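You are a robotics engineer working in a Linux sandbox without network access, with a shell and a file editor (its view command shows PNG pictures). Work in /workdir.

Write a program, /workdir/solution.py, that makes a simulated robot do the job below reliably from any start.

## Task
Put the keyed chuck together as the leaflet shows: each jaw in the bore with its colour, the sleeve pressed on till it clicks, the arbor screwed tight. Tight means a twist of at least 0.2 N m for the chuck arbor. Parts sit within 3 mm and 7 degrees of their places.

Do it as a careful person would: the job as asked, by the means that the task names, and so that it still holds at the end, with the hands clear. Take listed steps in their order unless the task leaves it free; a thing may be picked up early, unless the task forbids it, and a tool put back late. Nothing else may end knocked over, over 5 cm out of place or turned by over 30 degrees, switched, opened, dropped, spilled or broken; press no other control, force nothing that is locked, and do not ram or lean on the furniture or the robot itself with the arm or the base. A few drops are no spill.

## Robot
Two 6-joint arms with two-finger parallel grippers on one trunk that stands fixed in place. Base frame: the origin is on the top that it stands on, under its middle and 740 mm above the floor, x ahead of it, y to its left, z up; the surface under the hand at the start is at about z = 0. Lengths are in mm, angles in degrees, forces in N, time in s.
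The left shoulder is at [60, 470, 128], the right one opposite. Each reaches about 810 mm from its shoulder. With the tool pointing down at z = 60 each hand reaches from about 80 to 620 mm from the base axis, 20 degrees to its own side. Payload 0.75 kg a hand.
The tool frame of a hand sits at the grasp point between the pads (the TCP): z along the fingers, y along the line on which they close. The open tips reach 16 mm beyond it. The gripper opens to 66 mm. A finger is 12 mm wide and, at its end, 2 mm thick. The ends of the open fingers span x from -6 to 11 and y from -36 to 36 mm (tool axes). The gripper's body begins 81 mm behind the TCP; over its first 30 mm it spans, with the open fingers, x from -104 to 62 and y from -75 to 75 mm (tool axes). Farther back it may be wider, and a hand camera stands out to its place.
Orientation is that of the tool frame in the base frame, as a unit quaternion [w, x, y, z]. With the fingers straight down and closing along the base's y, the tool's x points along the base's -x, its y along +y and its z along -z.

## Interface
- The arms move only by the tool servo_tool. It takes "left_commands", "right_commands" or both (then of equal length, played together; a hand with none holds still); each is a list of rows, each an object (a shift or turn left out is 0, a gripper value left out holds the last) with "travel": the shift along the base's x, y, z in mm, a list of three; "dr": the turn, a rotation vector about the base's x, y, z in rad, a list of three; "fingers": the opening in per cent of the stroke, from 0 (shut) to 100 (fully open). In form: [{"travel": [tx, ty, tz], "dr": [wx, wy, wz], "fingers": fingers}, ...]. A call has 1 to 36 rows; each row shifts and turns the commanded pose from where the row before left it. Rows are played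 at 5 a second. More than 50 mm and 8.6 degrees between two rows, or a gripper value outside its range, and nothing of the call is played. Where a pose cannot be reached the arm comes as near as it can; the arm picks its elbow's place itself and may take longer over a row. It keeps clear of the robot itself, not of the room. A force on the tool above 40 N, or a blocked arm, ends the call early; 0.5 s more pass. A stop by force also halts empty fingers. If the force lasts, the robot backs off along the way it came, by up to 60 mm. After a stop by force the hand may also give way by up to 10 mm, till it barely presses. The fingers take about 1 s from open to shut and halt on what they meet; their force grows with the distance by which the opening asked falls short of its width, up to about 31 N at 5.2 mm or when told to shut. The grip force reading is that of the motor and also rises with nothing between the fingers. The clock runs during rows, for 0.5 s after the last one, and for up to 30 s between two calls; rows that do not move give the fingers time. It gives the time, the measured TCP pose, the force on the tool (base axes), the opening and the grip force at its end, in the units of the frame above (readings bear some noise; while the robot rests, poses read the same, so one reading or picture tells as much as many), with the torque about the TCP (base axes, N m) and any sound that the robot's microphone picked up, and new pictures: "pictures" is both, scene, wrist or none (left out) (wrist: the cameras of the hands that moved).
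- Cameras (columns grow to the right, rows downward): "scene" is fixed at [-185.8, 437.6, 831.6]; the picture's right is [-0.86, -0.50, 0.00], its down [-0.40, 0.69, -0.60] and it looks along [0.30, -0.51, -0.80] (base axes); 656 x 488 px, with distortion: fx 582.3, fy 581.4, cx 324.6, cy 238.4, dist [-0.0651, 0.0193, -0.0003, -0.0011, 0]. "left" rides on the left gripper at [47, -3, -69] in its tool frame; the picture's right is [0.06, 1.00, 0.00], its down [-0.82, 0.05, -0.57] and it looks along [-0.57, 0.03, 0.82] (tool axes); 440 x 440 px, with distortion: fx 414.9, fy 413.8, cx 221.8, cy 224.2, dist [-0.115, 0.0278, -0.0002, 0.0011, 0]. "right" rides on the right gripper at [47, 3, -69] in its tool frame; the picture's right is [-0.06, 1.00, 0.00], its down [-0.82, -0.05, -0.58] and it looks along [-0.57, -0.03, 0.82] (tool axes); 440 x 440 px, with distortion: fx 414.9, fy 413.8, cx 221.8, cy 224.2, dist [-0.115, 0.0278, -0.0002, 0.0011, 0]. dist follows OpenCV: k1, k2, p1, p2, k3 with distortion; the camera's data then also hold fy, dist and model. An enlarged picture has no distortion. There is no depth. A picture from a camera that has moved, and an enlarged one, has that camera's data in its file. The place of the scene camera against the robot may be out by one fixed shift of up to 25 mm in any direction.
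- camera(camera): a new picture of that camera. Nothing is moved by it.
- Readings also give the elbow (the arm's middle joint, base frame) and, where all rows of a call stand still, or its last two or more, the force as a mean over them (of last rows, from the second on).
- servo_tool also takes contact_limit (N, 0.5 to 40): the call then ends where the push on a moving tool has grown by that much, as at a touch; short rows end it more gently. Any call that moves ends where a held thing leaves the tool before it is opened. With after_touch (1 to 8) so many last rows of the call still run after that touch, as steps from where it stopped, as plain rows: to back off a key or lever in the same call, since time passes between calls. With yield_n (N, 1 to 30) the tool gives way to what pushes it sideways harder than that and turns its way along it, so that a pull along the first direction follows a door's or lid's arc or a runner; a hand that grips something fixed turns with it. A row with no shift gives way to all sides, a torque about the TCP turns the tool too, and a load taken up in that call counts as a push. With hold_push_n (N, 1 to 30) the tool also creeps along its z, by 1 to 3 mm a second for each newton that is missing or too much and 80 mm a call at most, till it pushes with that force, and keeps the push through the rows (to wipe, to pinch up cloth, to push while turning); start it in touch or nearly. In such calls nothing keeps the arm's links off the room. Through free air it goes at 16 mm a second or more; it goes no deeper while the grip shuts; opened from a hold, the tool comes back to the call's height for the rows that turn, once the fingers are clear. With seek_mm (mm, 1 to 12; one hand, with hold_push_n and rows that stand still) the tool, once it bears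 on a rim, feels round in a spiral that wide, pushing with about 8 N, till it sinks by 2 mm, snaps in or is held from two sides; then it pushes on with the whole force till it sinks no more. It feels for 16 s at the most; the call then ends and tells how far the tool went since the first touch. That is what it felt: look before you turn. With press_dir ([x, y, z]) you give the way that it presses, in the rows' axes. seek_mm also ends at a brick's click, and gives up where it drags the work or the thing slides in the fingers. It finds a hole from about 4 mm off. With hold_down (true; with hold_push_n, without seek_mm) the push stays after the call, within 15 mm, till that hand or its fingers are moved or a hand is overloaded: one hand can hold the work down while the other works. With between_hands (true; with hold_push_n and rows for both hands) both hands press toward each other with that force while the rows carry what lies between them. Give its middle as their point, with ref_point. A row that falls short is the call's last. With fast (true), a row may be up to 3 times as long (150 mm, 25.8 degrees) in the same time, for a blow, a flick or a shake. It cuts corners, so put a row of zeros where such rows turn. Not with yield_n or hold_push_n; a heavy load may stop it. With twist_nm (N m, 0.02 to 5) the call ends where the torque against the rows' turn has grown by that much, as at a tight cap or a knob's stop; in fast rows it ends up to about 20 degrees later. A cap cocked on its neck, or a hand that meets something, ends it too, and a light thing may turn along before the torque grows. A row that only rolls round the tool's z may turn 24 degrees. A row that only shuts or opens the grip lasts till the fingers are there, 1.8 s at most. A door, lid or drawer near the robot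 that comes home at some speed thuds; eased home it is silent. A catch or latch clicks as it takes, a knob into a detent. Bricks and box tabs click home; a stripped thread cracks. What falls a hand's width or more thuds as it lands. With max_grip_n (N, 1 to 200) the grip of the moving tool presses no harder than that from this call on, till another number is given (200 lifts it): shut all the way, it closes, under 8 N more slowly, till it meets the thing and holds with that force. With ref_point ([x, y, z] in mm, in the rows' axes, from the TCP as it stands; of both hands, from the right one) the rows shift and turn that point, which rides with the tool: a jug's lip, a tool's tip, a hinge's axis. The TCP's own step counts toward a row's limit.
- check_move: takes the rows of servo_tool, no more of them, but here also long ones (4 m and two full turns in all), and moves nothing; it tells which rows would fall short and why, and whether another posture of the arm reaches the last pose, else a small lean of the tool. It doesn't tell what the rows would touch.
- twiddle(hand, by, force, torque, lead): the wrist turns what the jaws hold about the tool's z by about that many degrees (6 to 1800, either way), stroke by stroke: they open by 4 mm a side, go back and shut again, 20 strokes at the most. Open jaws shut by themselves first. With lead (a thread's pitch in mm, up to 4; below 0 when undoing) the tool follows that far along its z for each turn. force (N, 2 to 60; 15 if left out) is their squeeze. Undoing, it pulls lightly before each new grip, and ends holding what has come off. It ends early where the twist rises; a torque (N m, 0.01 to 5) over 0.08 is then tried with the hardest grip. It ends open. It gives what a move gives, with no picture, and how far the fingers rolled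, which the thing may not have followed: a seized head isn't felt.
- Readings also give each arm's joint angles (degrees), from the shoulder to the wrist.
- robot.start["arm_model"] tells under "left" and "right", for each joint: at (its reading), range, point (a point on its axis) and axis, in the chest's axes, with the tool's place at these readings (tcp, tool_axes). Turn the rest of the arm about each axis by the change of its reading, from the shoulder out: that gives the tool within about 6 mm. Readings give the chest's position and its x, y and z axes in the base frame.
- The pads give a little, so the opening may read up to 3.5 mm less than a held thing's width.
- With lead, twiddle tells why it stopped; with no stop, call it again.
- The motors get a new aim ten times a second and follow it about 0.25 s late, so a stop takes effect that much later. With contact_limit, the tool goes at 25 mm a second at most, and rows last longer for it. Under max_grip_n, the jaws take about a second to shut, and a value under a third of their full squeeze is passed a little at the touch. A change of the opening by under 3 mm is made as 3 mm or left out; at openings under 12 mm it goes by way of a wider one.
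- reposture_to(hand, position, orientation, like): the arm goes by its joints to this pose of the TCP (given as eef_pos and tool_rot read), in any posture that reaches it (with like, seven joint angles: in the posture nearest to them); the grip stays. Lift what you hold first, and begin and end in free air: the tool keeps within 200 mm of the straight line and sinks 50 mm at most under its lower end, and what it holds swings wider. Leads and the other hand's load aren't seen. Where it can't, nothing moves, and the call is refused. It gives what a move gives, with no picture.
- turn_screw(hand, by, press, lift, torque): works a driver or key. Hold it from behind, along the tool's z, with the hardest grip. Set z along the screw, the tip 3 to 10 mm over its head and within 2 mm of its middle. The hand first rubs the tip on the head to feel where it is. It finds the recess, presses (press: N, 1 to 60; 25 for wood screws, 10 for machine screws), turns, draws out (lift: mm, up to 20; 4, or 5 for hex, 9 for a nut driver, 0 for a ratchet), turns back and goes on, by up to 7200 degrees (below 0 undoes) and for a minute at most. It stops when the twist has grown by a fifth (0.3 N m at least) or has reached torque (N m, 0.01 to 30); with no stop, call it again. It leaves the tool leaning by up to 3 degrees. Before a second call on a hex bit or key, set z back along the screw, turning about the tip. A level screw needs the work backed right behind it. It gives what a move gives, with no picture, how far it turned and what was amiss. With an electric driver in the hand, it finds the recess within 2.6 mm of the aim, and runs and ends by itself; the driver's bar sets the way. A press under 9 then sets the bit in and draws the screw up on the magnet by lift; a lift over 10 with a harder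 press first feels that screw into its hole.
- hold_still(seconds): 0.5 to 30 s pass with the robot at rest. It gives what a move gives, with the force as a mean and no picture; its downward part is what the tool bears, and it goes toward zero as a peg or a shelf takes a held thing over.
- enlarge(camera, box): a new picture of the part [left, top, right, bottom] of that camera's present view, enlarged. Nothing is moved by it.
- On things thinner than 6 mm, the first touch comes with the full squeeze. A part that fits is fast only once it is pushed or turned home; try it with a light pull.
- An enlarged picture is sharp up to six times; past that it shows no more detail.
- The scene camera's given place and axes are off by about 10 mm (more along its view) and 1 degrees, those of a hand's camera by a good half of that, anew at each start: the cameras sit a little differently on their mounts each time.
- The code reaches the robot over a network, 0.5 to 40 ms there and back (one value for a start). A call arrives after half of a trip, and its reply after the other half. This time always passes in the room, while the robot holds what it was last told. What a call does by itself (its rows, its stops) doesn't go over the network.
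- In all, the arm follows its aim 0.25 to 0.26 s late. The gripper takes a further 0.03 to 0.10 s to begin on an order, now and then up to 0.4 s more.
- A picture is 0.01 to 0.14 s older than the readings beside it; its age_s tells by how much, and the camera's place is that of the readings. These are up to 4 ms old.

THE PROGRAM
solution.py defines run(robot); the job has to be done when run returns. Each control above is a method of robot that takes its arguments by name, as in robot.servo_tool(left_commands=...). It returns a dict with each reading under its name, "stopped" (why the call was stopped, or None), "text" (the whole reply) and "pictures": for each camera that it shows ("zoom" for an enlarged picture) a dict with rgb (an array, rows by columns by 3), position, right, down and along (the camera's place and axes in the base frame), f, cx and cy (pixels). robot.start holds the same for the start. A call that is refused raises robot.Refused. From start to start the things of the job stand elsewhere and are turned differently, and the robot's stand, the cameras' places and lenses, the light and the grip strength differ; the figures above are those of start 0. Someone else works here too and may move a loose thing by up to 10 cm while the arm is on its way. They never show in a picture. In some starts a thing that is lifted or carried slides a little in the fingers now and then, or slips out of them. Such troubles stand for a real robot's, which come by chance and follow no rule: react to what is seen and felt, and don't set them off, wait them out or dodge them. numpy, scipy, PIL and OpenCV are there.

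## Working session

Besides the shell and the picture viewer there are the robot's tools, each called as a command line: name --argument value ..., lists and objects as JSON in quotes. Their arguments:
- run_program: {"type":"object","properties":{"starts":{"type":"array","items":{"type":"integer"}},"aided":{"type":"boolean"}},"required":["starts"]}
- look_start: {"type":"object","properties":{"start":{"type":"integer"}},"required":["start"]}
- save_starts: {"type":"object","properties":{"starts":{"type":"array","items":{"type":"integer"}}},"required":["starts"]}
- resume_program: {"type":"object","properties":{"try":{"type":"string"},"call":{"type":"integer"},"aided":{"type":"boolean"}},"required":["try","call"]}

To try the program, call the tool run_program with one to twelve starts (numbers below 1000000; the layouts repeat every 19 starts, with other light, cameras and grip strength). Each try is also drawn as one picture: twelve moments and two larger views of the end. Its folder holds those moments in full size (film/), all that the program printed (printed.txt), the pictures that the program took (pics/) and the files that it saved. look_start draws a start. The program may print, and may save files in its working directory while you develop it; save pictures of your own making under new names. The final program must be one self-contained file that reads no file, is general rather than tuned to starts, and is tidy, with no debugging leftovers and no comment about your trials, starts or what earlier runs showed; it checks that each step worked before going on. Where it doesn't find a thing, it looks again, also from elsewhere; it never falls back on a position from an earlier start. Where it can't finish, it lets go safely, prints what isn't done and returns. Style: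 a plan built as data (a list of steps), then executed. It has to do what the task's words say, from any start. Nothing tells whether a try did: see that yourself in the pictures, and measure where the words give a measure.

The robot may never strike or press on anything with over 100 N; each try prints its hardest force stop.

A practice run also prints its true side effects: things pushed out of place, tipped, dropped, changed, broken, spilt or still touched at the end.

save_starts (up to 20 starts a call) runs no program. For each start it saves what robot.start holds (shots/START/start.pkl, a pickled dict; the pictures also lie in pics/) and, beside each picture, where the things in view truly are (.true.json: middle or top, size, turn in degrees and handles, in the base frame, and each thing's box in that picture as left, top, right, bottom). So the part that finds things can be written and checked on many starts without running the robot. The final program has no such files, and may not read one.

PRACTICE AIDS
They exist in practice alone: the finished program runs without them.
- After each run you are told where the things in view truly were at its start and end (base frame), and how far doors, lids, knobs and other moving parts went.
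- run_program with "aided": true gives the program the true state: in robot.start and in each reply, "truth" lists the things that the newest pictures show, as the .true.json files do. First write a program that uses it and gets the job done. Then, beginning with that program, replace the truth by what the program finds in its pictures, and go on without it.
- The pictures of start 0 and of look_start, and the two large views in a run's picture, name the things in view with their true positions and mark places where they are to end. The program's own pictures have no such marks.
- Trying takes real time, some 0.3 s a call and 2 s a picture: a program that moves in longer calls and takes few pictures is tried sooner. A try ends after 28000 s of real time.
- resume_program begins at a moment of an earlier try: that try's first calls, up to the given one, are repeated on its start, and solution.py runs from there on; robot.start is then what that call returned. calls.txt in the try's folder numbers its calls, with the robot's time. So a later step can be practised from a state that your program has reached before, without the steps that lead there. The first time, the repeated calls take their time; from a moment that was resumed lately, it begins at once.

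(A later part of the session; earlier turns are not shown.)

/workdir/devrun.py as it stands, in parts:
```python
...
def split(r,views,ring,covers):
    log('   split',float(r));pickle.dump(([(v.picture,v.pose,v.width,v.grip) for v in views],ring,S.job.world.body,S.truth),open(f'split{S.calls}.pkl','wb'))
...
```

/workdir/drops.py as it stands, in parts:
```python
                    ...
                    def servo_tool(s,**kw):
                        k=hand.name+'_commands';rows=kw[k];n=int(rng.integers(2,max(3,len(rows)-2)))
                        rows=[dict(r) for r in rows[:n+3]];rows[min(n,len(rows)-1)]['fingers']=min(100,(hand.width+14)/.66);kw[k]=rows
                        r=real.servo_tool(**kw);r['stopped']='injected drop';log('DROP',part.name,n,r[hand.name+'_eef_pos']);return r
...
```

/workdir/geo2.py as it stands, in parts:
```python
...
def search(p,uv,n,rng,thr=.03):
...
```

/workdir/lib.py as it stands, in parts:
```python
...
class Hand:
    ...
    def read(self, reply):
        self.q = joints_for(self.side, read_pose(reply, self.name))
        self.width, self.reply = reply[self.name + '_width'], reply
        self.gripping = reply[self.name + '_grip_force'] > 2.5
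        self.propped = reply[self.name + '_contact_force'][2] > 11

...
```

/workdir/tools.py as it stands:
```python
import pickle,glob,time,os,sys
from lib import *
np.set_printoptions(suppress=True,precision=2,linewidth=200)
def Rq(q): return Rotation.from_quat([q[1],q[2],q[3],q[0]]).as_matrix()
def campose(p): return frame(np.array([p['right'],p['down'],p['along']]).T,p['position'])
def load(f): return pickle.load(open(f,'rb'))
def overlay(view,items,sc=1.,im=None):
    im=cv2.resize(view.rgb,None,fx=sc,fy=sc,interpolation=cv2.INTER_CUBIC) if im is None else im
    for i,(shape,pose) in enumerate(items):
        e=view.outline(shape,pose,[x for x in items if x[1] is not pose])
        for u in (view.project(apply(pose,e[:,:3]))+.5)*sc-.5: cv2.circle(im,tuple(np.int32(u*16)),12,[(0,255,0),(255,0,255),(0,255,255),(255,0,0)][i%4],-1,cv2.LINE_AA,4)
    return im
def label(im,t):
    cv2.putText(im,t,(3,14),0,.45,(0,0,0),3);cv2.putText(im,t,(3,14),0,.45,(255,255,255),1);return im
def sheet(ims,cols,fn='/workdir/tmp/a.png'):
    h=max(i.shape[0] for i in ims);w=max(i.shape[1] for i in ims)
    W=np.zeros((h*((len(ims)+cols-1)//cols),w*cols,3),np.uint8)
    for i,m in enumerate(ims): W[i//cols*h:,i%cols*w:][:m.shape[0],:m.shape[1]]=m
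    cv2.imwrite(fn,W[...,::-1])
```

View /workdir/tmp/m.png

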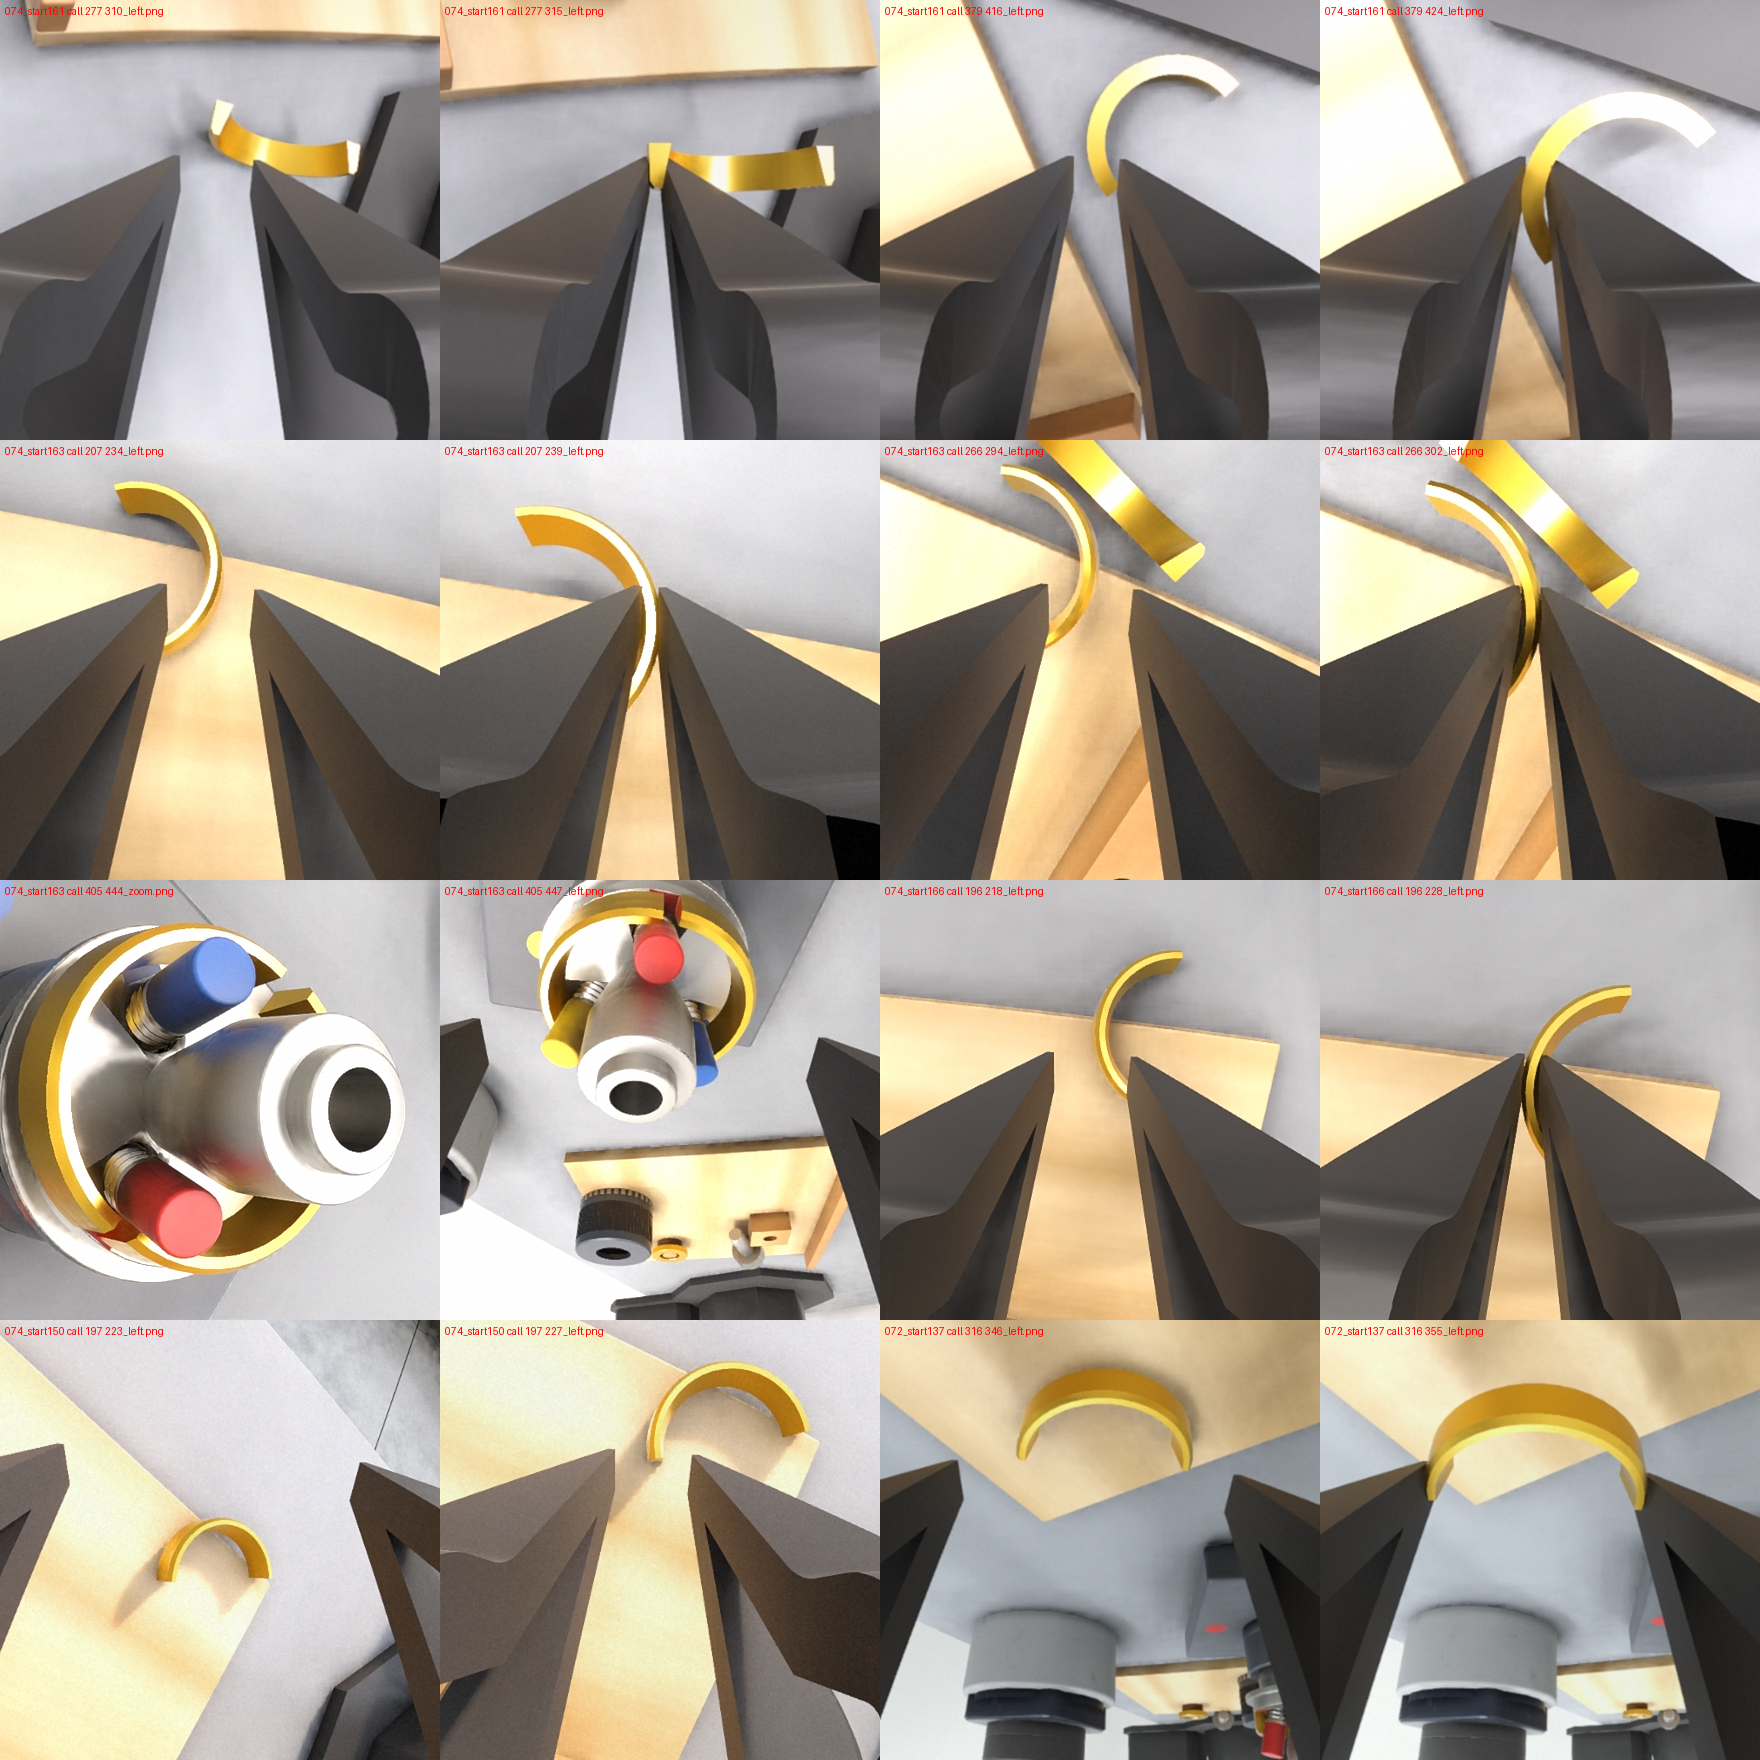

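```bash
cd /workdir && cat full.py; cat devrun.py | head -90; ls runs/072_start137 | grep -v '^v[0-9]' | head -30; cat o
```

```text
import sys; sys.path.insert(0,'/workdir')
from devrun import *
@guard
def run(robot): lib.run(robot)
"dev wrapper: tracing, overlays, checkpoints"
import sys,os,time,pickle,traceback,re
sys.path.insert(0,'/workdir')
import lib
from tools import *
T0=time.time()
class S: f=None;calls=0;nv=0;robot=None;truth=None;clock=0;job=None;cpu=0
def log(*a):
    print(f'[{S.calls} {S.clock:.0f}s]',*[f'{x:.2f}' if isinstance(x,float) else x for x in a],file=S.f,flush=True)
class Tap:
    def __init__(s,robot): s.r=robot;s.start=robot.start;s.Refused=robot.Refused
    def __getattr__(s,k):
        f=getattr(s.r,k)
        def g(**kw):
            r=f(**kw);S.calls+=1;S.clock=r.get('clock',S.clock)
            if r.get('truth'): S.truth=r['truth']
            if k not in('camera','enlarge'):
                x=[l[:260] for l in r['text'].split('\n') if not re.match('(left_|right_|chest|clock|right joints|left joints|stops so far|stopped in)',l)]
                if x or r['stopped']: log('  !!',r['stopped'] or '',*x)
            return r
        return g
def tr(name,truth=None): return [t for t in (truth or S.truth or []) if name in t['name']]
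def pp(p): return f'{p[:3,3].round(1)} t{angle(p[:3,2],Z):.0f}@{heading(p[:3,2]):.0f} x{heading(p[:3,0]):.0f}' if p is not None else 'None'
def gp(p): return f'{p[:3,3].round(1)} lean{angle(p[:3,2],-Z):.0f}@{heading(-p[:3,2]):.0f} y{heading(p[:3,1]):.0f}'
def tb(t):
    b=tr('chuck body')
    if not b: return str(t['centre'])
    return f"{apply(turn(Z,-b[0]['yaw']),np.array(t['centre'])-np.r_[b[0]['centre'][:2],0]).round(1)} y{wrap(t['yaw']-b[0]['yaw']):.0f} t{t.get('tilt',0):.0f}"
def wrapm(cls,name,after=None,before=None):
    f=getattr(cls,name)
    def g(*a,**k):
        if before: before(*a,**k)
        r=f(*a,**k)
        if after: after(r,*a,**k)
        return r
    setattr(cls,name,g)
def nm(shape):
    for n in('BODY','HALF','SLEEVE','RING','ARBOR','LEAFLET','JAW_BOARD','SLEEVE_BOARD'):
        v=getattr(lib,n)
        if v.reach==shape.reach and len(v.curves)==len(shape.curves): return n
    return 'JAW' if shape.skin else 'FING'
def keep(view,*a,**k):
    S.nv+=1;view.n=S.nv;view.call=S.calls
    pickle.dump(dict(pic=view.picture,q=view.q,hand=view.hand.name,width=view.width,pose=view.pose,grip=view.grip,truth=S.truth,call=S.calls),open(f'v{S.nv:03d}.pkl','wb'))
FITS=[];SENDS=[]
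def fitted(m,views,shape,pose,*a,**k):
    who=sys._getframe(2).f_code.co_name
    if who.startswith('find') or who[0]=='<' or who=='scan': return
    if who=='fit_hold' and sys._getframe(3).f_code.co_name!='see_hold': return
    note(m,views,shape,pose,who)
def note(m,views,shape,pose,who):
    d=apply(m.pose,shape.middle)-apply(pose,shape.middle)
    log(f'   fit {who} {nm(shape)} v{[getattr(v,'n',0) for v in views]} sh{m.share:.2f} p{m.paint:.2f} n{m.count} d{d.round(1)} r{np.degrees(rotvec(m.pose@inv(pose))).round(1)}')
    for v in views: FITS.append((v.n,nm(shape),inv(v.pose)@m.pose,who))
    pickle.dump(FITS,open('fits.pkl','wb'))
def found(ms,chart,shape,poses,covers,merit,*a,**k):
    views=chart.views
    log('   found',nm(shape),*[f'{merit(m):.2f} {apply(m.pose,shape.middle).round()} t{angle(m.pose[:3,2],Z):.0f};' for m in ms[:3]])
    if ms:
        for v in views: FITS.append((v.n,nm(shape),inv(v.pose)@ms[0].pose,'find'))
        pickle.dump(FITS,open('fits.pkl','wb'))
def split(r,views,ring,covers):
    log('   split',float(r));pickle.dump(([(v.picture,v.pose,v.width,v.grip) for v in views],ring,S.job.world.body,S.truth),open(f'split{S.calls}.pkl','wb'))
def install():
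    wrapm(lib.Hand,'view_in',keep);wrapm(lib,'split_turn',split);wrapm(lib,'fit',fitted);wrapm(lib,'find_part',found)
    wrapm(lib,'find_flat',lambda m,views,shape,*a:log('flat',nm(shape),m.share,pp(m.pose)))
    wrapm(lib,'find_fingers',lambda r,p,mount,w:log('fingers',r[1],step_of(r[0]@inv(mount))*[57,57,57,1,1,1]))
    wrapm(lib,'find_body',lambda m,v,*a:log('   find_body',v.n,m and f'{m.share:.2f} {pp(m.pose)}'))
    wrapm(lib.Calibration,'surprise',lambda r,*a:log('   surprise',r) if r>4 else 0)
    wrapm(lib.Calibration,'new_place',lambda r,c,p:log('   new place',r,pp(p)))
    def b(h,pose,point=(0,0,10),*a,**k): S.m0=h.miss(pose,point);S.c0=S.calls
    wrapm(lib.Hand,'settle',lambda r,h,pose,point=(0,0,10),*a,**k:log('   settle',S.m0.round(1),'->',h.miss(pose,point).round(1),f'{gap(pose,h.pose)[1]:.1f}deg in',S.calls-S.c0),b)
    wrapm(lib.Hand,'squeeze',lambda r,h,f:log('   squeezed',h.width,h.reply[h.name+'_grip_force'],gp(h.pose),'q',h.q.round()))
    for n in [n for n in vars(lib.Job) if n[0]!='_' and n not in('go','park','look_at','overviews','see_body','see_hold','find_leaflet','update','withdraw','nearest_hands','clicked','hand_at_chuck','sweep','body_covers','sight_body','aim','present','approach','examine','slide_in','check_board','stroke','put_back')]:
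        wrapm(lib.Job,n,None,lambda j,*a,n=n,**k:log(n,*[getattr(x,'name','') for x in a],f'cpu{time.process_time():.0f}'))
    def sb(h,commands,*a,**k): S.q0=h.q.copy();S.u0=h.slack.copy()
    def sa(r,h,commands,*a,**k):
        if len(commands):
            SENDS.append(dict(h=h.name,q0=S.q0,u0=S.u0,cmd=np.array(commands),q=h.q.copy(),ok=r,who=sys._getframe(3).f_code.co_name,call=S.calls,J=np.delete(h.reply[h.name+'_joint angles'],2),P=lib.read_pose(h.reply,h.name),F=h.reply[h.name+'_contact_force'],T=h.reply[h.name+'_ft_torque']));pickle.dump(SENDS,open('sends.pkl','wb'))
    wrapm(lib.Hand,'send',sa,sb)
    wrapm(lib.Job,'slide_in',lambda r,j,h,near,home,f,*a:log('   slide_in',r,h.miss(home,h.hold[:3,3]).round(1),f'{gap(home,h.pose)[1]:.1f}deg'))
    def T(self,*a): Exception.__init__(self,*a);log('TROUBLE',*a)
    lib.Trouble.__init__=T
    def stepwrap(step):
        def action(job,*a):
            log('STEP',step.name,f'real{time.time()-T0:.0f}');checkpoint(job,str(S.calls))
            try: getattr(job,step.action.__name__)(*a)
            except lib.Trouble: raise
            except Exception: log('Error',traceback.format_exc());raise
        return step._replace(action=action)
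calls.txt
ck_0.pkl
ck_110.pkl
ck_173.pkl
ck_203.pkl
ck_212.pkl
ck_272.pkl
ck_318.pkl
ck_350.pkl
ck_468.pkl
ck_47.pkl
ck_474.pkl
ck_514.pkl
ck_537.pkl
ck_573.pkl
ck_615.pkl
ck_73.pkl
film
film.png
fits.pkl
out.txt
pics
printed.txt
sends.pkl
solution.py
#!/bin/bash
# o [run prefix] : log without routine body fits
d=$(ls -d runs/${1:-*}* | tail -1); echo $d; grep -v 'fit see_body.*sh0.[5-9]\|fit find_board' $d/out.txt | cut -c1-${W:-220}
```

```bash
cd /workdir && cat > wallstat.py <<'E'
import glob,re,pickle
for f in sorted(glob.glob('runs/0[5-7]*/out.txt')):
    L=open(f).read().split('\n');run=f.split('/')[1]
    for i,l in enumerate(L):
        if 'squeezed' in l:
            prev=[x for x in L[:i] if re.search(r'\] pick ',x)]
            if not prev or 'half' not in prev[-1]: continue
            j=L.index(prev[-1])
            if i-j>14: continue
            w=float(l.split('squeezed')[1].split()[0]);g=l.split('squeezed')[1].split()[1]
            t0=int(re.match(r'\[(\d+) (\d+)s',l)[2]);c0=int(re.match(r'\[(\d+) (\d+)s',l)[1])
            out='?'
            for x in L[i+1:]:
                if re.search('let_go|TROUBLE',x):
                    m=re.match(r'\[(\d+) (\d+)s',x);out=x.split('] ')[1][:70]+f' after {int(m[2])-t0}s';c1=int(m[1]);break
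            ws=[]
            if w<12:
                for v in sorted(glob.glob(f'runs/{run}/v*.pkl')):
                    pass
                print(run,c0,w,g,out)
E
python wallstat.py
```

```text
050_start46 222 4.2 13.80 let_go left cpu137 after 14s
050_start52 227 3.3 13.00 let_go left cpu141 after 14s
050_start55 222 3.7 13.30 let_go left cpu138 after 14s
050_start56 186 4.0 13.40 let_go left cpu136 after 18s
054_start38 250 4.8 12.30 let_go left cpu33 after 15s
056_start64 374 3.1 12.00 let_go left cpu260 after 17s
056_start64 433 3.5 11.80 let_go left cpu310 after 29s
056_start65 216 4.2 14.30 let_go left cpu181 after 16s
056_start66 189 3.2 14.80 let_go left cpu137 after 32s
056_start67 278 9.2 14.20 let_go left cpu231 after 14s
056_start67 302 9.2 19.00 let_go left cpu254 after 20s
056_start67 324 3.3 14.10 let_go left cpu279 after 13s
056_start67 345 3.0 13.70 let_go left cpu302 after 14s
056_start67 367 3.0 14.90 let_go left cpu327 after 13s
056_start67 390 2.6 14.00 let_go left cpu352 after 19s
056_start67 412 3.6 14.20 let_go left cpu374 after 16s
056_start67 461 3.6 14.60 let_go left cpu411 after 19s
056_start68 187 3.5 13.50 let_go left cpu147 after 30s
056_start68 248 3.8 13.60 let_go left cpu190 after 29s
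056_start71 229 3.8 14.10 let_go left cpu157 after 17s
057_start64 221 3.1 27.80 let_go left cpu176 after 18s
057_start72 189 3.7 13.80 let_go left cpu178 after 28s
057_start72 251 4.2 14.20 let_go left cpu216 after 17s
057_start72 274 3.5 13.70 let_go left cpu236 after 18s
057_start72 296 2.6 14.80 TROUBLE the fingers did not close properly on the second nut half after 4s
057_start72 338 0.0 0.00 TROUBLE the fingers did not close properly on the second nut half after 3s
057_start72 352 3.3 13.40 TROUBLE the fingers did not close properly on the second nut half after 4s
057_start74 233 3.6 12.70 let_go left cpu186 after 14s
057_start74 326 3.6 12.60 let_go left cpu259 after 21s
057_start74 350 3.3 12.90 let_go left cpu270 after 13s
057_start74 372 3.9 11.60 let_go left cpu280 after 11s
057_start74 400 3.3 12.50 let_go left cpu290 after 12s
057_start74 421 3.6 12.20 let_go left cpu301 after 15s
057_start74 446 3.6 12.30 let_go left cpu313 after 17s
057_start74 469 3.6 11.90 let_go left cpu321 after 10s
057_start74 489 3.6 13.30 let_go left cpu330 after 11s
057_start74 509 3.6 12.60 let_go left cpu338 after 13s
057_start74 533 3.6 12.50 let_go left cpu347 after 17s
057_start74 559 3.3 12.80 let_go left cpu358 after 11s
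057_start74 579 3.6 13.00 let_go left cpu367 after 15s
057_start74 604 3.6 12.00 let_go left cpu376 after 13s
057_start74 626 3.6 12.60 let_go left cpu385 after 11s
057_start74 647 3.9 12.40 let_go left cpu394 after 11s
057_start74 669 4.5 12.10 let_go left cpu405 after 14s
057_start74 692 3.9 12.80 let_go left cpu413 after 15s
057_start74 715 3.3 13.60 let_go left cpu422 after 17s
057_start74 737 3.6 12.30 let_go left cpu431 after 20s
057_start74 759 3.9 12.20 let_go left cpu440 after 18s
057_start74 786 3.3 12.50 let_go left cpu449 after 13s
057_start74 807 3.3 12.70 let_go left cpu459 after 29s
057_start74 837 3.3 12.40 let_go left cpu467 after 14s
057_start74 858 3.3 12.60 let_go left cpu475 after 13s
057_start74 880 3.6 12.50 let_go left cpu484 after 12s
057_start74 905 3.9 12.70 let_go left cpu494 after 13s
057_start74 927 3.6 12.50 let_go left cpu503 after 23s
057_start74 957 3.3 12.60 let_go left cpu512 after 12s
057_start74 979 3.3 12.70 let_go left cpu521 after 13s
057_start74 1002 3.6 12.20 let_go left cpu531 after 13s
057_start74 1029 3.9 12.20 let_go left cpu542 after 19s
057_start74 1051 3.9 12.00 let_go left cpu552 after 14s
057_start74 1075 3.3 12.80 let_go left cpu562 after 15s
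057_start74 1096 3.9 13.10 let_go left cpu571 after 15s
057_start74 1121 3.9 12.50 let_go left cpu581 after 15s
057_start75 192 3.4 13.20 let_go left cpu167 after 19s
057_start75 246 3.9 14.10 let_go left cpu205 after 14s
062_start74 444 9.6 11.30 let_go left cpu39 after 19s
062_start74 528 3.3 12.60 let_go right cpu94 after 23s
063_start77 185 4.1 14.50 let_go left cpu147 after 14s
063_start77 237 4.1 14.10 let_go left cpu192 after 13s
063_start78 189 4.0 12.00 let_go left cpu150 after 14s
063_start78 276 4.3 12.00 let_go left cpu245 after 15s
063_start79 220 3.3 12.70 let_go left cpu200 after 16s
063_start80 211 4.0 11.60 let_go left cpu180 after 16s
063_start85 184 3.4 13.80 let_go left cpu164 after 17s
063_start85 205 3.1 13.00 let_go left cpu184 after 18s
063_start86 223 9.3 9.10 let_go left cpu187 after 18s
063_start86 246 9.4 20.10 let_go left cpu212 after 22s
063_start86 270 3.8 14.00 let_go left cpu236 after 18s
063_start90 239 3.2 13.90 let_go left cpu175 after 16s
063_start93 221 3.3 12.50 let_go left cpu170 after 33s
065_start101 221 3.8 13.70 let_go left cpu151 after 20s
065_start102 215 3.4 13.20 let_go left cpu165 after 21s
065_start103 186 4.4 12.70 let_go left cpu144 after 17s
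065_start103 244 3.9 12.20 let_go left cpu181 after 12s
065_start106 189 3.2 13.70 let_go left cpu141 after 18s
065_start106 248 3.6 13.60 let_go left cpu184 after 14s
065_start113 183 3.1 12.40 let_go left cpu145 after 28s
065_start113 246 3.6 12.50 let_go left cpu184 after 13s
067_start104 534 3.3 12.90 TROUBLE the left arm was stopped: injected drop after 6s
067_start104 575 4.0 13.00 let_go left cpu467 after 12s
067_start104 597 3.9 12.50 let_go left cpu487 after 17s
067_start104 660 3.2 13.60 let_go left cpu528 after 19s
067_start105 344 9.5 10.50 TROUBLE the left arm was stopped: injected drop after 11s
067_start105 388 3.4 13.50 let_go left cpu341 after 29s
067_start109 235 3.0 12.00 TROUBLE the left arm was stopped: injected drop after 8s
067_start96 220 4.3 13.70 TROUBLE the left arm was stopped: injected drop after 7s
067_start96 260 4.0 13.80 let_go left cpu221 after 15s
067_start96 311 4.0 14.30 let_go left cpu265 after 16s
067_start97 183 4.2 13.90 TROUBLE the left arm was stopped: injected drop after 7s
067_start97 262 4.2 13.90 let_go left cpu215 after 17s
067_start98 614 3.9 13.40 TROUBLE the left arm was stopped: injected drop after 7s
067_start99 278 4.0 12.90 let_go left cpu223 after 13s
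068_start110 258 3.8 12.60 let_go left cpu228 after 15s
068_start112 241 3.5 13.00 let_go left cpu215 after 19s
068_start115 193 3.7 14.50 let_go left cpu163 after 16s
068_start115 251 3.7 13.70 let_go left cpu207 after 13s
068_start116 189 4.1 14.10 let_go left cpu143 after 14s
068_start116 243 4.1 13.70 let_go left cpu185 after 17s
068_start117 215 3.6 13.60 let_go left cpu180 after 16s
068_start95 197 4.3 14.20 let_go left cpu169 after 18s
068_start95 252 3.1 13.80 let_go left cpu211 after 17s
069_start120 267 4.3 13.50 TROUBLE the left arm was stopped: injected drop after 6s
069_start121 415 3.6 11.70 TROUBLE the left arm was stopped: injected drop after 9s
069_start123 232 3.2 11.40 TROUBLE the left arm was stopped: injected drop after 10s
069_start123 339 5.0 11.30 TROUBLE the second nut half cannot be laid down as it is held after 1s
069_start123 385 5.0 11.10 let_go right cpu388 after 21s
069_start123 434 4.3 11.20 let_go right cpu493 after 14s
069_start123 506 9.4 11.20 let_go right cpu712 after 18s
069_start123 531 2.9 11.70 let_go right cpu734 after 16s
069_start124 283 4.6 13.70 let_go left cpu310 after 18s
069_start124 333 3.7 13.30 let_go left cpu384 after 18s
069_start124 355 3.5 14.30 let_go left cpu405 after 12s
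069_start124 375 3.3 13.70 TROUBLE no free way for the left arm after 2s
069_start124 421 3.3 13.30 let_go left cpu510 after 31s
069_start124 493 9.0 20.50 TROUBLE the left arm was stopped: injected drop after 11s
069_start124 534 9.7 11.40 let_go left cpu604 after 16s
069_start124 557 3.5 13.80 let_go left cpu627 after 17s
069_start125 418 3.5 13.80 let_go left cpu440 after 15s
069_start125 580 3.5 13.60 TROUBLE the left arm was stopped: injected drop after 6s
070_start123 248 3.2 11.60 TROUBLE the left arm was stopped: injected drop after 10s
070_start123 293 4.0 11.40 let_go left cpu220 after 15s
070_start123 383 9.4 15.80 let_go right cpu302 after 34s
070_start123 416 2.9 11.80 let_go right cpu334 after 15s
070_start125 330 3.5 13.30 let_go left cpu345 after 20s
070_start125 390 3.1 14.20 TROUBLE the left arm was stopped: injected drop after 6s
070_start126 315 3.8 11.90 let_go left cpu311 after 17s
070_start128 282 3.5 13.00 let_go left cpu221 after 17s
070_start128 373 3.2 13.20 let_go left cpu300 after 15s
070_start129 184 3.4 13.80 let_go left cpu141 after 18s
070_start129 237 4.2 13.60 TROUBLE the left arm was stopped: injected drop after 8s
071_start125 402 3.8 14.50 TROUBLE the left arm was stopped: stopped in row 13 (left hand): the h after 7s
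071_start125 483 3.1 13.60 TROUBLE the left arm was stopped: injected drop after 6s
071_start126 455 5.9 11.80 TROUBLE the fingers did not close properly on the second nut half after 4s
071_start126 476 5.9 11.70 TROUBLE the fingers did not close properly on the second nut half after 3s
071_start126 497 5.2 11.70 let_go left cpu805 after 21s
071_start126 568 3.8 12.10 let_go left cpu981 after 34s
071_start130 294 3.8 14.20 let_go left cpu256 after 16s
071_start131 229 3.6 13.20 TROUBLE the left arm was stopped: injected drop after 9s
071_start133 398 3.2 14.10 let_go left cpu557 after 16s
072_start134 183 4.0 13.10 let_go left cpu161 after 15s
072_start134 236 4.0 13.40 let_go left cpu216 after 20s
072_start135 189 3.6 13.60 let_go left cpu160 after 14s
072_start135 248 3.6 13.50 let_go left cpu211 after 14s
072_start137 286 3.9 13.90 let_go left cpu247 after 21s
072_start137 381 3.3 14.50 let_go left cpu381 after 15s
072_start137 403 2.7 13.80 let_go left cpu409 after 18s
072_start137 425 4.2 14.00 let_go left cpu433 after 14s
072_start140 186 3.6 12.70 let_go left cpu181 after 27s
072_start140 248 3.1 12.90 let_go left cpu248 after 13s
072_start141 181 4.1 13.00 let_go left cpu172 after 15s
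```

```bash
cd /workdir && cat > solution.py <<'E'
import numpy as np
def run(robot):
    def show(tag,r):
        t=[(x['centre'],x.get('tilt')) for x in r.get('truth',[]) if 'half' in x['name']]
        print(tag,r['clock'],r['left_width'],r['left_grip_force'],r['left_eef_pos'],r['stopped'] if 'stopped' in r else '',t)
        return r.get('stopped')
    show('start',robot.start)
    for k in range(4):
        if show('still',robot.servo_tool(left_commands=[{}]*8,pictures='wrist')): return
    for k in range(4):
        if show('up',robot.servo_tool(left_commands=[{'travel':[6,0,6]}]*3,pictures='wrist')): return
    for k in range(4):
        s=(1,-1)[k%2]
        if show('side',robot.servo_tool(left_commands=[{'travel':[30*s,0,0],'dr':[0,0,.12*s]}]*3,pictures='wrist')): return
E
```

```text
(no output)
```

resume_program --try "074_start166" --call 195 --aided true

```text
start 166: the program ran to its end; ended at 446 s after 6 calls; force stops 0; side effects: none; picture: runs/075_start166/film.png
truly, at the start (base frame, mm): chuck body on its stand middle [186.0, 7.0, 50.0], turned 79.0 degrees; red chuck jaw middle [211.0, 252.0, 36.0], turned -110.0 degrees; yellow chuck jaw middle [192.0, 200.0, 36.0], turned -110.0 degrees; blue chuck jaw middle [173.0, 149.0, 36.0], turned -110.0 degrees; split nut half middle [217.0, 297.0, 12.0], turned 83.0 degrees; split nut half middle [80.0, 296.0, 13.0], turned -109.0 degrees; back ring middle [119.0, -232.0, 20.0], turned -93.0 degrees; knurled sleeve middle [68.0, -165.0, 28.0], turned 10.0 degrees; chuck arbor middle [171.0, -270.0, 22.0], turned 105.0 degrees; chuck leaflet middle [398.0, 72.0, 133.0], turned -93.0 degrees; sleeve board middle [161.0, -186.0, 13.0], turned -93.0 degrees; jaw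 board middle [150.0, 216.0, 16.0], turned -110.0 degrees
truly, at the end (base frame, mm): chuck body on its stand middle [186.0, 7.0, 50.0], turned 79.0 degrees; red chuck jaw middle [173.0, 9.0, 56.0], turned -163.0 degrees; blue chuck jaw middle [194.0, 16.0, 56.0], turned 28.0 degrees; split nut half middle [216.0, 299.0, 12.0], turned 83.0 degrees; split nut half middle [93.0, 299.0, 14.0], turned -101.0 degrees; back ring middle [119.0, -232.0, 20.0], turned -93.0 degrees; knurled sleeve middle [68.0, -165.0, 28.0], turned 10.0 degrees; chuck arbor middle [171.0, -270.0, 22.0], turned 105.0 degrees; jaw board middle [149.0, 217.0, 16.0], turned -110.0 degrees; sleeve board middle [161.0, -186.0, 13.0], turned -93.0 degrees; chuck leaflet middle [398.0, 72.0, 133.0], turned -93.0 degrees
start 435.4 3.8 11.5 [75.1, 284.7, 53.4] None [([216.0, 299.0, 12.0], 44), ([78.0, 300.0, 35.0], 15)]
still 437.5 3.8 11.6 [75.2, 284.5, 53.3] None [([216.0, 299.0, 12.0], 44), ([78.0, 299.0, 35.0], 15)]
still 439.6 3.8 11.6 [75.4, 284.3, 53.4] None [([216.0, 299.0, 12.0], 44), ([78.0, 299.0, 35.0], 15)]
still 441.8 3.8 11.3 [75.5, 284.2, 53.5] None [([216.0, 299.0, 12.0], 44), ([78.0, 299.0, 35.0], 15)]
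still 443.9 3.8 11.4 [75.7, 284.2, 53.8] None [([216.0, 299.0, 12.0], 44), ([78.0, 299.0, 35.0], 15)]
up 445.0 4.6 0.2 [90.1, 284.7, 67.6] None [([216.0, 299.0, 12.0], 44), ([93.0, 300.0, 40.0], 13)]
up 446.1 0.0 21.0 [92.9, 284.4, 70.4] stopped in row 1 (left hand): the held thing left the tool; the commanded pose is now the measured one [([216.0, 299.0, 12.0], 44), ([93.0, 299.0, 14.0], 0)]
```

```bash
cd /workdir && cp solution.py tmp/exp_slip.py && cp tmp/solution_v3.py solution.py && cat $(ls -d runs/075* | tail -1)/printed.txt
```

```text
start 435.4 3.8 11.5 [75.1, 284.7, 53.4] None [([216.0, 299.0, 12.0], 44), ([78.0, 300.0, 35.0], 15)]
still 437.5 3.8 11.6 [75.2, 284.5, 53.3] None [([216.0, 299.0, 12.0], 44), ([78.0, 299.0, 35.0], 15)]
still 439.6 3.8 11.6 [75.4, 284.3, 53.4] None [([216.0, 299.0, 12.0], 44), ([78.0, 299.0, 35.0], 15)]
still 441.8 3.8 11.3 [75.5, 284.2, 53.5] None [([216.0, 299.0, 12.0], 44), ([78.0, 299.0, 35.0], 15)]
still 443.9 3.8 11.4 [75.7, 284.2, 53.8] None [([216.0, 299.0, 12.0], 44), ([78.0, 299.0, 35.0], 15)]
up 445.0 4.6 0.2 [90.1, 284.7, 67.6] None [([216.0, 299.0, 12.0], 44), ([93.0, 300.0, 40.0], 13)]
up 446.1 0.0 21.0 [92.9, 284.4, 70.4] stopped in row 1 (left hand): the held thing left the tool; the commanded pose is now the measured one [([216.0, 299.0, 12.0], 44), ([93.0, 299.0, 14.0], 0)]
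```

```bash
cd /workdir && cmp solution.py tmp/solution_v3.py && cmp solution.py runs/074_start161/solution.py
```

```text
(no output)
```

run_program --starts '[153,154,155,156,157,158,159,160]'

```text
start 153: the program ran to its end; ended at 1431 s after 654 calls; force stops 0; side effects: none; picture: runs/076_start153/film.png
truly, at the start (base frame, mm): chuck body on its stand middle [128.0, 9.0, 50.0], turned 64.0 degrees; red chuck jaw middle [205.0, 335.0, 36.0], turned -81.0 degrees; yellow chuck jaw middle [214.0, 281.0, 36.0], turned -81.0 degrees; blue chuck jaw middle [222.0, 226.0, 36.0], turned -81.0 degrees; split nut half middle [80.0, 243.0, 12.0], turned -108.0 degrees; split nut half middle [172.0, 225.0, 14.0], turned -96.0 degrees; back ring middle [89.0, -253.0, 20.0], turned -78.0 degrees; knurled sleeve middle [157.0, -119.0, 28.0], turned -142.0 degrees; chuck arbor middle [126.0, -314.0, 13.0], turned -12.0 degrees; chuck leaflet middle [412.0, 15.0, 133.0], turned -88.0 degrees; jaw board middle [169.0, 274.0, 16.0], turned -81.0 degrees; sleeve board middle [119.0, -198.0, 13.0], turned -78.0 degrees
truly, at the end (base frame, mm): chuck body on its stand middle [128.0, 9.0, 50.0], turned 64.0 degrees; yellow chuck jaw middle [129.0, -3.0, 56.0], turned -113.0 degrees; blue chuck jaw middle [138.0, 17.0, 56.0], turned -90.0 degrees; split nut half middle [123.0, -1.0, 67.0], turned -117.0 degrees; split nut half middle [135.0, 20.0, 67.0], turned 61.0 degrees; back ring middle [128.0, 10.0, 99.0], turned -154.0 degrees; knurled sleeve middle [128.0, 9.0, 76.0], turned 169.0 degrees; chuck arbor middle [128.0, 9.0, 120.0], turned -13.0 degrees; jaw board middle [169.0, 274.0, 16.0], turned -81.0 degrees; sleeve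 board middle [119.0, -198.0, 13.0], turned -78.0 degrees
second nut half: the second nut half is no longer where it was
the chuck is assembled

start 154: the program ran to its end; ended at 1297 s after 565 calls; force stops 0; side effects: none; picture: runs/076_start154/film.png
truly, at the start (base frame, mm): chuck body on its stand middle [194.0, 22.0, 50.0], turned 153.0 degrees; red chuck jaw middle [186.0, 313.0, 36.0], turned -74.0 degrees; yellow chuck jaw middle [202.0, 260.0, 36.0], turned -74.0 degrees; blue chuck jaw middle [217.0, 207.0, 36.0], turned -74.0 degrees; split nut half middle [60.0, 306.0, 14.0], turned 83.0 degrees; split nut half middle [138.0, 164.0, 14.0], turned 107.0 degrees; back ring middle [137.0, -263.0, 20.0], turned -81.0 degrees; knurled sleeve middle [179.0, -155.0, 28.0], turned 9.0 degrees; chuck arbor middle [2.0, -210.0, 13.0], turned 121.0 degrees; chuck leaflet middle [406.0, -44.0, 133.0], turned -86.0 degrees; jaw board middle [158.0, 248.0, 16.0], turned -74.0 degrees; sleeve board middle [170.0, -209.0, 13.0], turned -81.0 degrees
truly, at the end (base frame, mm): chuck body on its stand middle [194.0, 22.0, 50.0], turned 153.0 degrees; red chuck jaw middle [188.0, 11.0, 56.0], turned -90.0 degrees; yellow chuck jaw middle [206.0, 23.0, 56.0], turned -69.0 degrees; blue chuck jaw middle [187.0, 33.0, 56.0], turned 122.0 degrees; split nut half middle [204.0, 16.0, 67.0], turned -31.0 degrees; split nut half middle [184.0, 29.0, 67.0], turned 149.0 degrees; back ring middle [194.0, 23.0, 99.0], turned -77.0 degrees; knurled sleeve middle [194.0, 22.0, 76.0], turned 130.0 degrees; chuck arbor middle [194.0, 22.0, 120.0], turned -151.0 degrees; jaw board middle [158.0, 247.0, 16.0], turned -74.0 degrees; sleeve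 board middle [170.0, -209.0, 13.0], turned -81.0 degrees
the chuck is assembled

start 155: the program ran to its end; ended at 1937 s after 867 calls; force stops 0; side effects: none; picture: runs/076_start155/film.png
truly, at the start (base frame, mm): chuck body on its stand middle [129.0, 21.0, 50.0], turned 116.0 degrees; red chuck jaw middle [170.0, 286.0, 36.0], turned -106.0 degrees; yellow chuck jaw middle [154.0, 233.0, 36.0], turned -106.0 degrees; blue chuck jaw middle [139.0, 180.0, 36.0], turned -106.0 degrees; split nut half middle [38.0, 264.0, 14.0], turned -25.0 degrees; split nut half middle [99.0, 194.0, 14.0], turned -30.0 degrees; back ring middle [76.0, -243.0, 20.0], turned -102.0 degrees; knurled sleeve middle [69.0, -167.0, 28.0], turned 163.0 degrees; chuck arbor middle [74.0, -325.0, 12.0], turned -131.0 degrees; chuck leaflet middle [367.0, 51.0, 133.0], turned -95.0 degrees; sleeve board middle [126.0, -204.0, 13.0], turned -102.0 degrees; jaw board middle [111.0, 246.0, 16.0], turned -106.0 degrees
truly, at the end (base frame, mm): chuck body on its stand middle [129.0, 21.0, 50.0], turned 116.0 degrees; red chuck jaw middle [117.0, 16.0, 56.0], turned -130.0 degrees; blue chuck jaw middle [139.0, 180.0, 36.0], turned -106.0 degrees; split nut half middle [38.0, 264.0, 14.0], turned -25.0 degrees; split nut half middle [99.0, 194.0, 14.0], turned -30.0 degrees; back ring middle [76.0, -243.0, 20.0], turned -102.0 degrees; knurled sleeve middle [69.0, -167.0, 28.0], turned 163.0 degrees; chuck arbor middle [74.0, -325.0, 12.0], turned -131.0 degrees; jaw board middle [111.0, 246.0, 16.0], turned -106.0 degrees; sleeve board middle [126.0, -204.0, 13.0], turned -102.0 degrees; chuck leaflet middle [367.0, 51.0, 133.0], turned -95.0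 degrees
blue jaw: the blue jaw was not found on the table
blue jaw: the blue jaw is not on the chuck
blue jaw: the blue jaw was not found on the table
blue jaw: the blue jaw is not on the chuck
blue jaw: the blue jaw was not found on the table
blue jaw: the blue jaw is not on the chuck
blue jaw: the blue jaw was not found on the table
blue jaw: the blue jaw is not on the chuck
blue jaw: the blue jaw was not found on the table
blue jaw: the blue jaw is not on the chuck
blue jaw: the blue jaw was not found on the table
blue jaw: the blue jaw is not on the chuck
not done: blue jaw, first nut half, second nut half, closing of the nut, sleeve, click of the sleeve, back ring, arbor, tightening of the arbor

start 156: the program ran to its end; ended at 1192 s after 546 calls; force stops 0; side effects: none; picture: runs/076_start156/film.png
truly, at the start (base frame, mm): chuck body on its stand middle [160.0, 9.0, 50.0], turned 68.0 degrees; red chuck jaw middle [212.0, 291.0, 36.0], turned -85.0 degrees; yellow chuck jaw middle [217.0, 236.0, 36.0], turned -85.0 degrees; blue chuck jaw middle [222.0, 182.0, 36.0], turned -85.0 degrees; split nut half middle [164.0, 212.0, 14.0], turned -177.0 degrees; split nut half middle [106.0, 147.0, 14.0], turned -112.0 degrees; back ring middle [37.0, -238.0, 20.0], turned -97.0 degrees; knurled sleeve middle [133.0, -141.0, 28.0], turned -87.0 degrees; chuck arbor middle [55.0, -311.0, 14.0], turned -103.0 degrees; chuck leaflet middle [415.0, 40.0, 133.0], turned -94.0 degrees; jaw board middle [172.0, 232.0, 16.0], turned -85.0 degrees; sleeve board middle [83.0, -195.0, 13.0], turned -97.0 degrees
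truly, at the end (base frame, mm): chuck body on its stand middle [161.0, 10.0, 50.0], turned 69.0 degrees; yellow chuck jaw middle [162.0, -3.0, 56.0], turned 126.0 degrees; blue chuck jaw middle [170.0, 17.0, 56.0], turned -171.0 degrees; split nut half middle [157.0, -2.0, 67.0], turned -111.0 degrees; split nut half middle [165.0, 21.0, 67.0], turned 69.0 degrees; back ring middle [160.0, 10.0, 99.0], turned -68.0 degrees; knurled sleeve middle [161.0, 10.0, 76.0], turned -46.0 degrees; chuck arbor middle [161.0, 10.0, 120.0], turned -110.0 degrees; jaw board middle [172.0, 233.0, 16.0], turned -85.0 degrees; sleeve board middle [83.0, -195.0, 13.0], turned -97.0 degrees; chuck leaflet middle [415.0, 40.0, 133.0], turned -94.0 degrees
the chuck is assembled

start 157: the program ran to its end; ended at 1317 s after 593 calls; force stops 0; side effects: none; picture: runs/076_start157/film.png
truly, at the start (base frame, mm): chuck body on its stand middle [179.0, 37.0, 50.0], turned -169.0 degrees; red chuck jaw middle [163.0, 293.0, 36.0], turned -80.0 degrees; yellow chuck jaw middle [173.0, 238.0, 36.0], turned -80.0 degrees; blue chuck jaw middle [183.0, 184.0, 36.0], turned -80.0 degrees; split nut half middle [99.0, 214.0, 14.0], turned -124.0 degrees; split nut half middle [173.0, 138.0, 13.0], turned 66.0 degrees; back ring middle [106.0, -245.0, 20.0], turned -70.0 degrees; knurled sleeve middle [139.0, -112.0, 28.0], turned -44.0 degrees; chuck arbor middle [210.0, -178.0, 39.0], turned 103.0 degrees; chuck leaflet middle [405.0, -8.0, 133.0], turned -79.0 degrees; jaw board middle [129.0, 230.0, 16.0], turned -80.0 degrees; sleeve board middle [127.0, -186.0, 13.0], turned -70.0 degrees
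truly, at the end (base frame, mm): chuck body on its stand middle [178.0, 37.0, 50.0], turned -169.0 degrees; red chuck jaw middle [181.0, 24.0, 56.0], turned -140.0 degrees; yellow chuck jaw middle [188.0, 45.0, 56.0], turned 138.0 degrees; split nut half middle [167.0, 35.0, 67.0], turned -170.0 degrees; split nut half middle [191.0, 39.0, 67.0], turned 10.0 degrees; back ring middle [178.0, 37.0, 99.0], turned -114.0 degrees; knurled sleeve middle [178.0, 37.0, 76.0], turned -60.0 degrees; chuck arbor middle [178.0, 37.0, 120.0], turned -103.0 degrees; jaw board middle [129.0, 231.0, 16.0], turned -79.0 degrees; sleeve board middle [126.0, -187.0, 13.0], turned -70.0 degrees
first nut half: the left arm was stopped: stopped in row 6 (left hand): the held thing left the tool; the commanded pose is now the measured one
arbor: the right arm was stopped: stopped in row 5 (right hand): the held thing left the tool; the commanded pose is now the measured one
the chuck is assembled

start 158: the program ran to its end; ended at 1467 s after 679 calls; force stops 0; side effects: none; picture: runs/076_start158/film.png
truly, at the start (base frame, mm): chuck body on its stand middle [132.0, 1.0, 50.0], turned -102.0 degrees; red chuck jaw middle [191.0, 301.0, 36.0], turned -81.0 degrees; yellow chuck jaw middle [199.0, 247.0, 36.0], turned -81.0 degrees; blue chuck jaw middle [208.0, 192.0, 36.0], turned -81.0 degrees; split nut half middle [136.0, 134.0, 12.0], turned 169.0 degrees; split nut half middle [140.0, 333.0, 14.0], turned -74.0 degrees; back ring middle [86.0, -255.0, 20.0], turned -104.0 degrees; knurled sleeve middle [44.0, -151.0, 26.0], turned -137.0 degrees; chuck arbor middle [44.0, -303.0, 14.0], turned -123.0 degrees; chuck leaflet middle [409.0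, -48.0, 133.0], turned -84.0 degrees; sleeve board middle [136.0, -218.0, 13.0], turned -104.0 degrees; jaw board middle [155.0, 240.0, 16.0], turned -81.0 degrees
truly, at the end (base frame, mm): chuck body on its stand middle [132.0, 1.0, 50.0], turned -102.0 degrees; red chuck jaw middle [144.0, -1.0, 56.0], turned -138.0 degrees; yellow chuck jaw middle [128.0, 14.0, 56.0], turned -97.0 degrees; blue chuck jaw middle [123.0, -8.0, 56.0], turned -98.0 degrees; split nut half middle [134.0, 13.0, 67.0], turned 77.0 degrees; split nut half middle [129.0, -11.0, 67.0], turned -106.0 degrees; back ring middle [131.0, 1.0, 99.0], turned -89.0 degrees; knurled sleeve middle [132.0, 1.0, 76.0], turned -117.0 degrees; chuck arbor middle [132.0, 1.0, 120.0], turned -121.0 degrees; jaw board middle [155.0, 240.0, 16.0], turned -81.0 degrees; sleeve board middle [136.0, -218.0, 13.0], turned -104.0 degrees; chuck leaflet middle [409.0, -48.0, 133.0], turned -84.0 degrees
the chuck is assembled

start 159: the program ran to its end; ended at 1382 s after 600 calls; force stops 0; side effects: none; picture: runs/076_start159/film.png
truly, at the start (base frame, mm): chuck body on its stand middle [130.0, 24.0, 50.0], turned 117.0 degrees; red chuck jaw middle [137.0, 316.0, 36.0], turned -62.0 degrees; yellow chuck jaw middle [163.0, 267.0, 36.0], turned -62.0 degrees; blue chuck jaw middle [188.0, 219.0, 36.0], turned -62.0 degrees; split nut half middle [131.0, 149.0, 13.0], turned -5.0 degrees; split nut half middle [83.0, 190.0, 14.0], turned 117.0 degrees; back ring middle [95.0, -231.0, 20.0], turned -81.0 degrees; knurled sleeve middle [160.0, -126.0, 28.0], turned 6.0 degrees; chuck arbor middle [10.0, -201.0, 12.0], turned 176.0 degrees; chuck leaflet middle [403.0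, 36.0, 133.0], turned -97.0 degrees; sleeve board middle [127.0, -177.0, 13.0], turned -81.0 degrees; jaw board middle [123.0, 246.0, 16.0], turned -62.0 degrees
truly, at the end (base frame, mm): chuck body on its stand middle [130.0, 24.0, 50.0], turned 117.0 degrees; red chuck jaw middle [119.0, 18.0, 56.0], turned -41.0 degrees; yellow chuck jaw middle [141.0, 17.0, 56.0], turned -63.0 degrees; blue chuck jaw middle [131.0, 37.0, 56.0], turned 83.0 degrees; split nut half middle [124.0, 35.0, 67.0], turned 118.0 degrees; split nut half middle [136.0, 14.0, 67.0], turned -61.0 degrees; back ring middle [130.0, 24.0, 99.0], turned -106.0 degrees; knurled sleeve middle [130.0, 24.0, 76.0], turned 7.0 degrees; chuck arbor middle [130.0, 24.0, 120.0], turned -77.0 degrees; jaw board middle [123.0, 246.0, 16.0], turned -62.0 degrees; sleeve board middle [127.0, -177.0, 13.0], turned -81.0 degrees
the chuck is assembled

start 160: the program ran to its end; ended at 1323 s after 590 calls; force stops 0; side effects: none; picture: runs/076_start160/film.png
truly, at the start (base frame, mm): chuck body on its stand middle [147.0, 44.0, 50.0], turned -147.0 degrees; red chuck jaw middle [211.0, 294.0, 36.0], turned -92.0 degrees; yellow chuck jaw middle [210.0, 239.0, 36.0], turned -92.0 degrees; blue chuck jaw middle [208.0, 184.0, 36.0], turned -92.0 degrees; split nut half middle [77.0, 292.0, 14.0], turned 22.0 degrees; split nut half middle [159.0, 288.0, 14.0], turned -108.0 degrees; back ring middle [100.0, -249.0, 20.0], turned -94.0 degrees; knurled sleeve middle [178.0, -148.0, 28.0], turned 154.0 degrees; chuck arbor middle [42.0, -318.0, 13.0], turned 30.0 degrees; chuck leaflet middle [408.0, -48.0, 133.0], turned -82.0 degrees; jaw board middle [165.0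, 240.0, 16.0], turned -92.0 degrees; sleeve board middle [143.0, -203.0, 13.0], turned -94.0 degrees
truly, at the end (base frame, mm): chuck body on its stand middle [147.0, 44.0, 50.0], turned -147.0 degrees; red chuck jaw middle [154.0, 33.0, 56.0], turned 59.0 degrees; yellow chuck jaw middle [153.0, 55.0, 56.0], turned 156.0 degrees; blue chuck jaw middle [134.0, 43.0, 56.0], turned 175.0 degrees; split nut half middle [136.0, 38.0, 67.0], turned -148.0 degrees; split nut half middle [157.0, 50.0, 67.0], turned 32.0 degrees; back ring middle [147.0, 44.0, 99.0], turned -100.0 degrees; knurled sleeve middle [147.0, 44.0, 76.0], turned 92.0 degrees; chuck arbor middle [147.0, 44.0, 120.0], turned -21.0 degrees; jaw board middle [164.0, 242.0, 16.0], turned -91.0 degrees; sleeve board middle [143.0, -203.0, 13.0], turned -94.0 degrees; chuck leaflet middle [408.0, -48.0, 133.0], turned -82.0 degrees
the chuck is assembled
```

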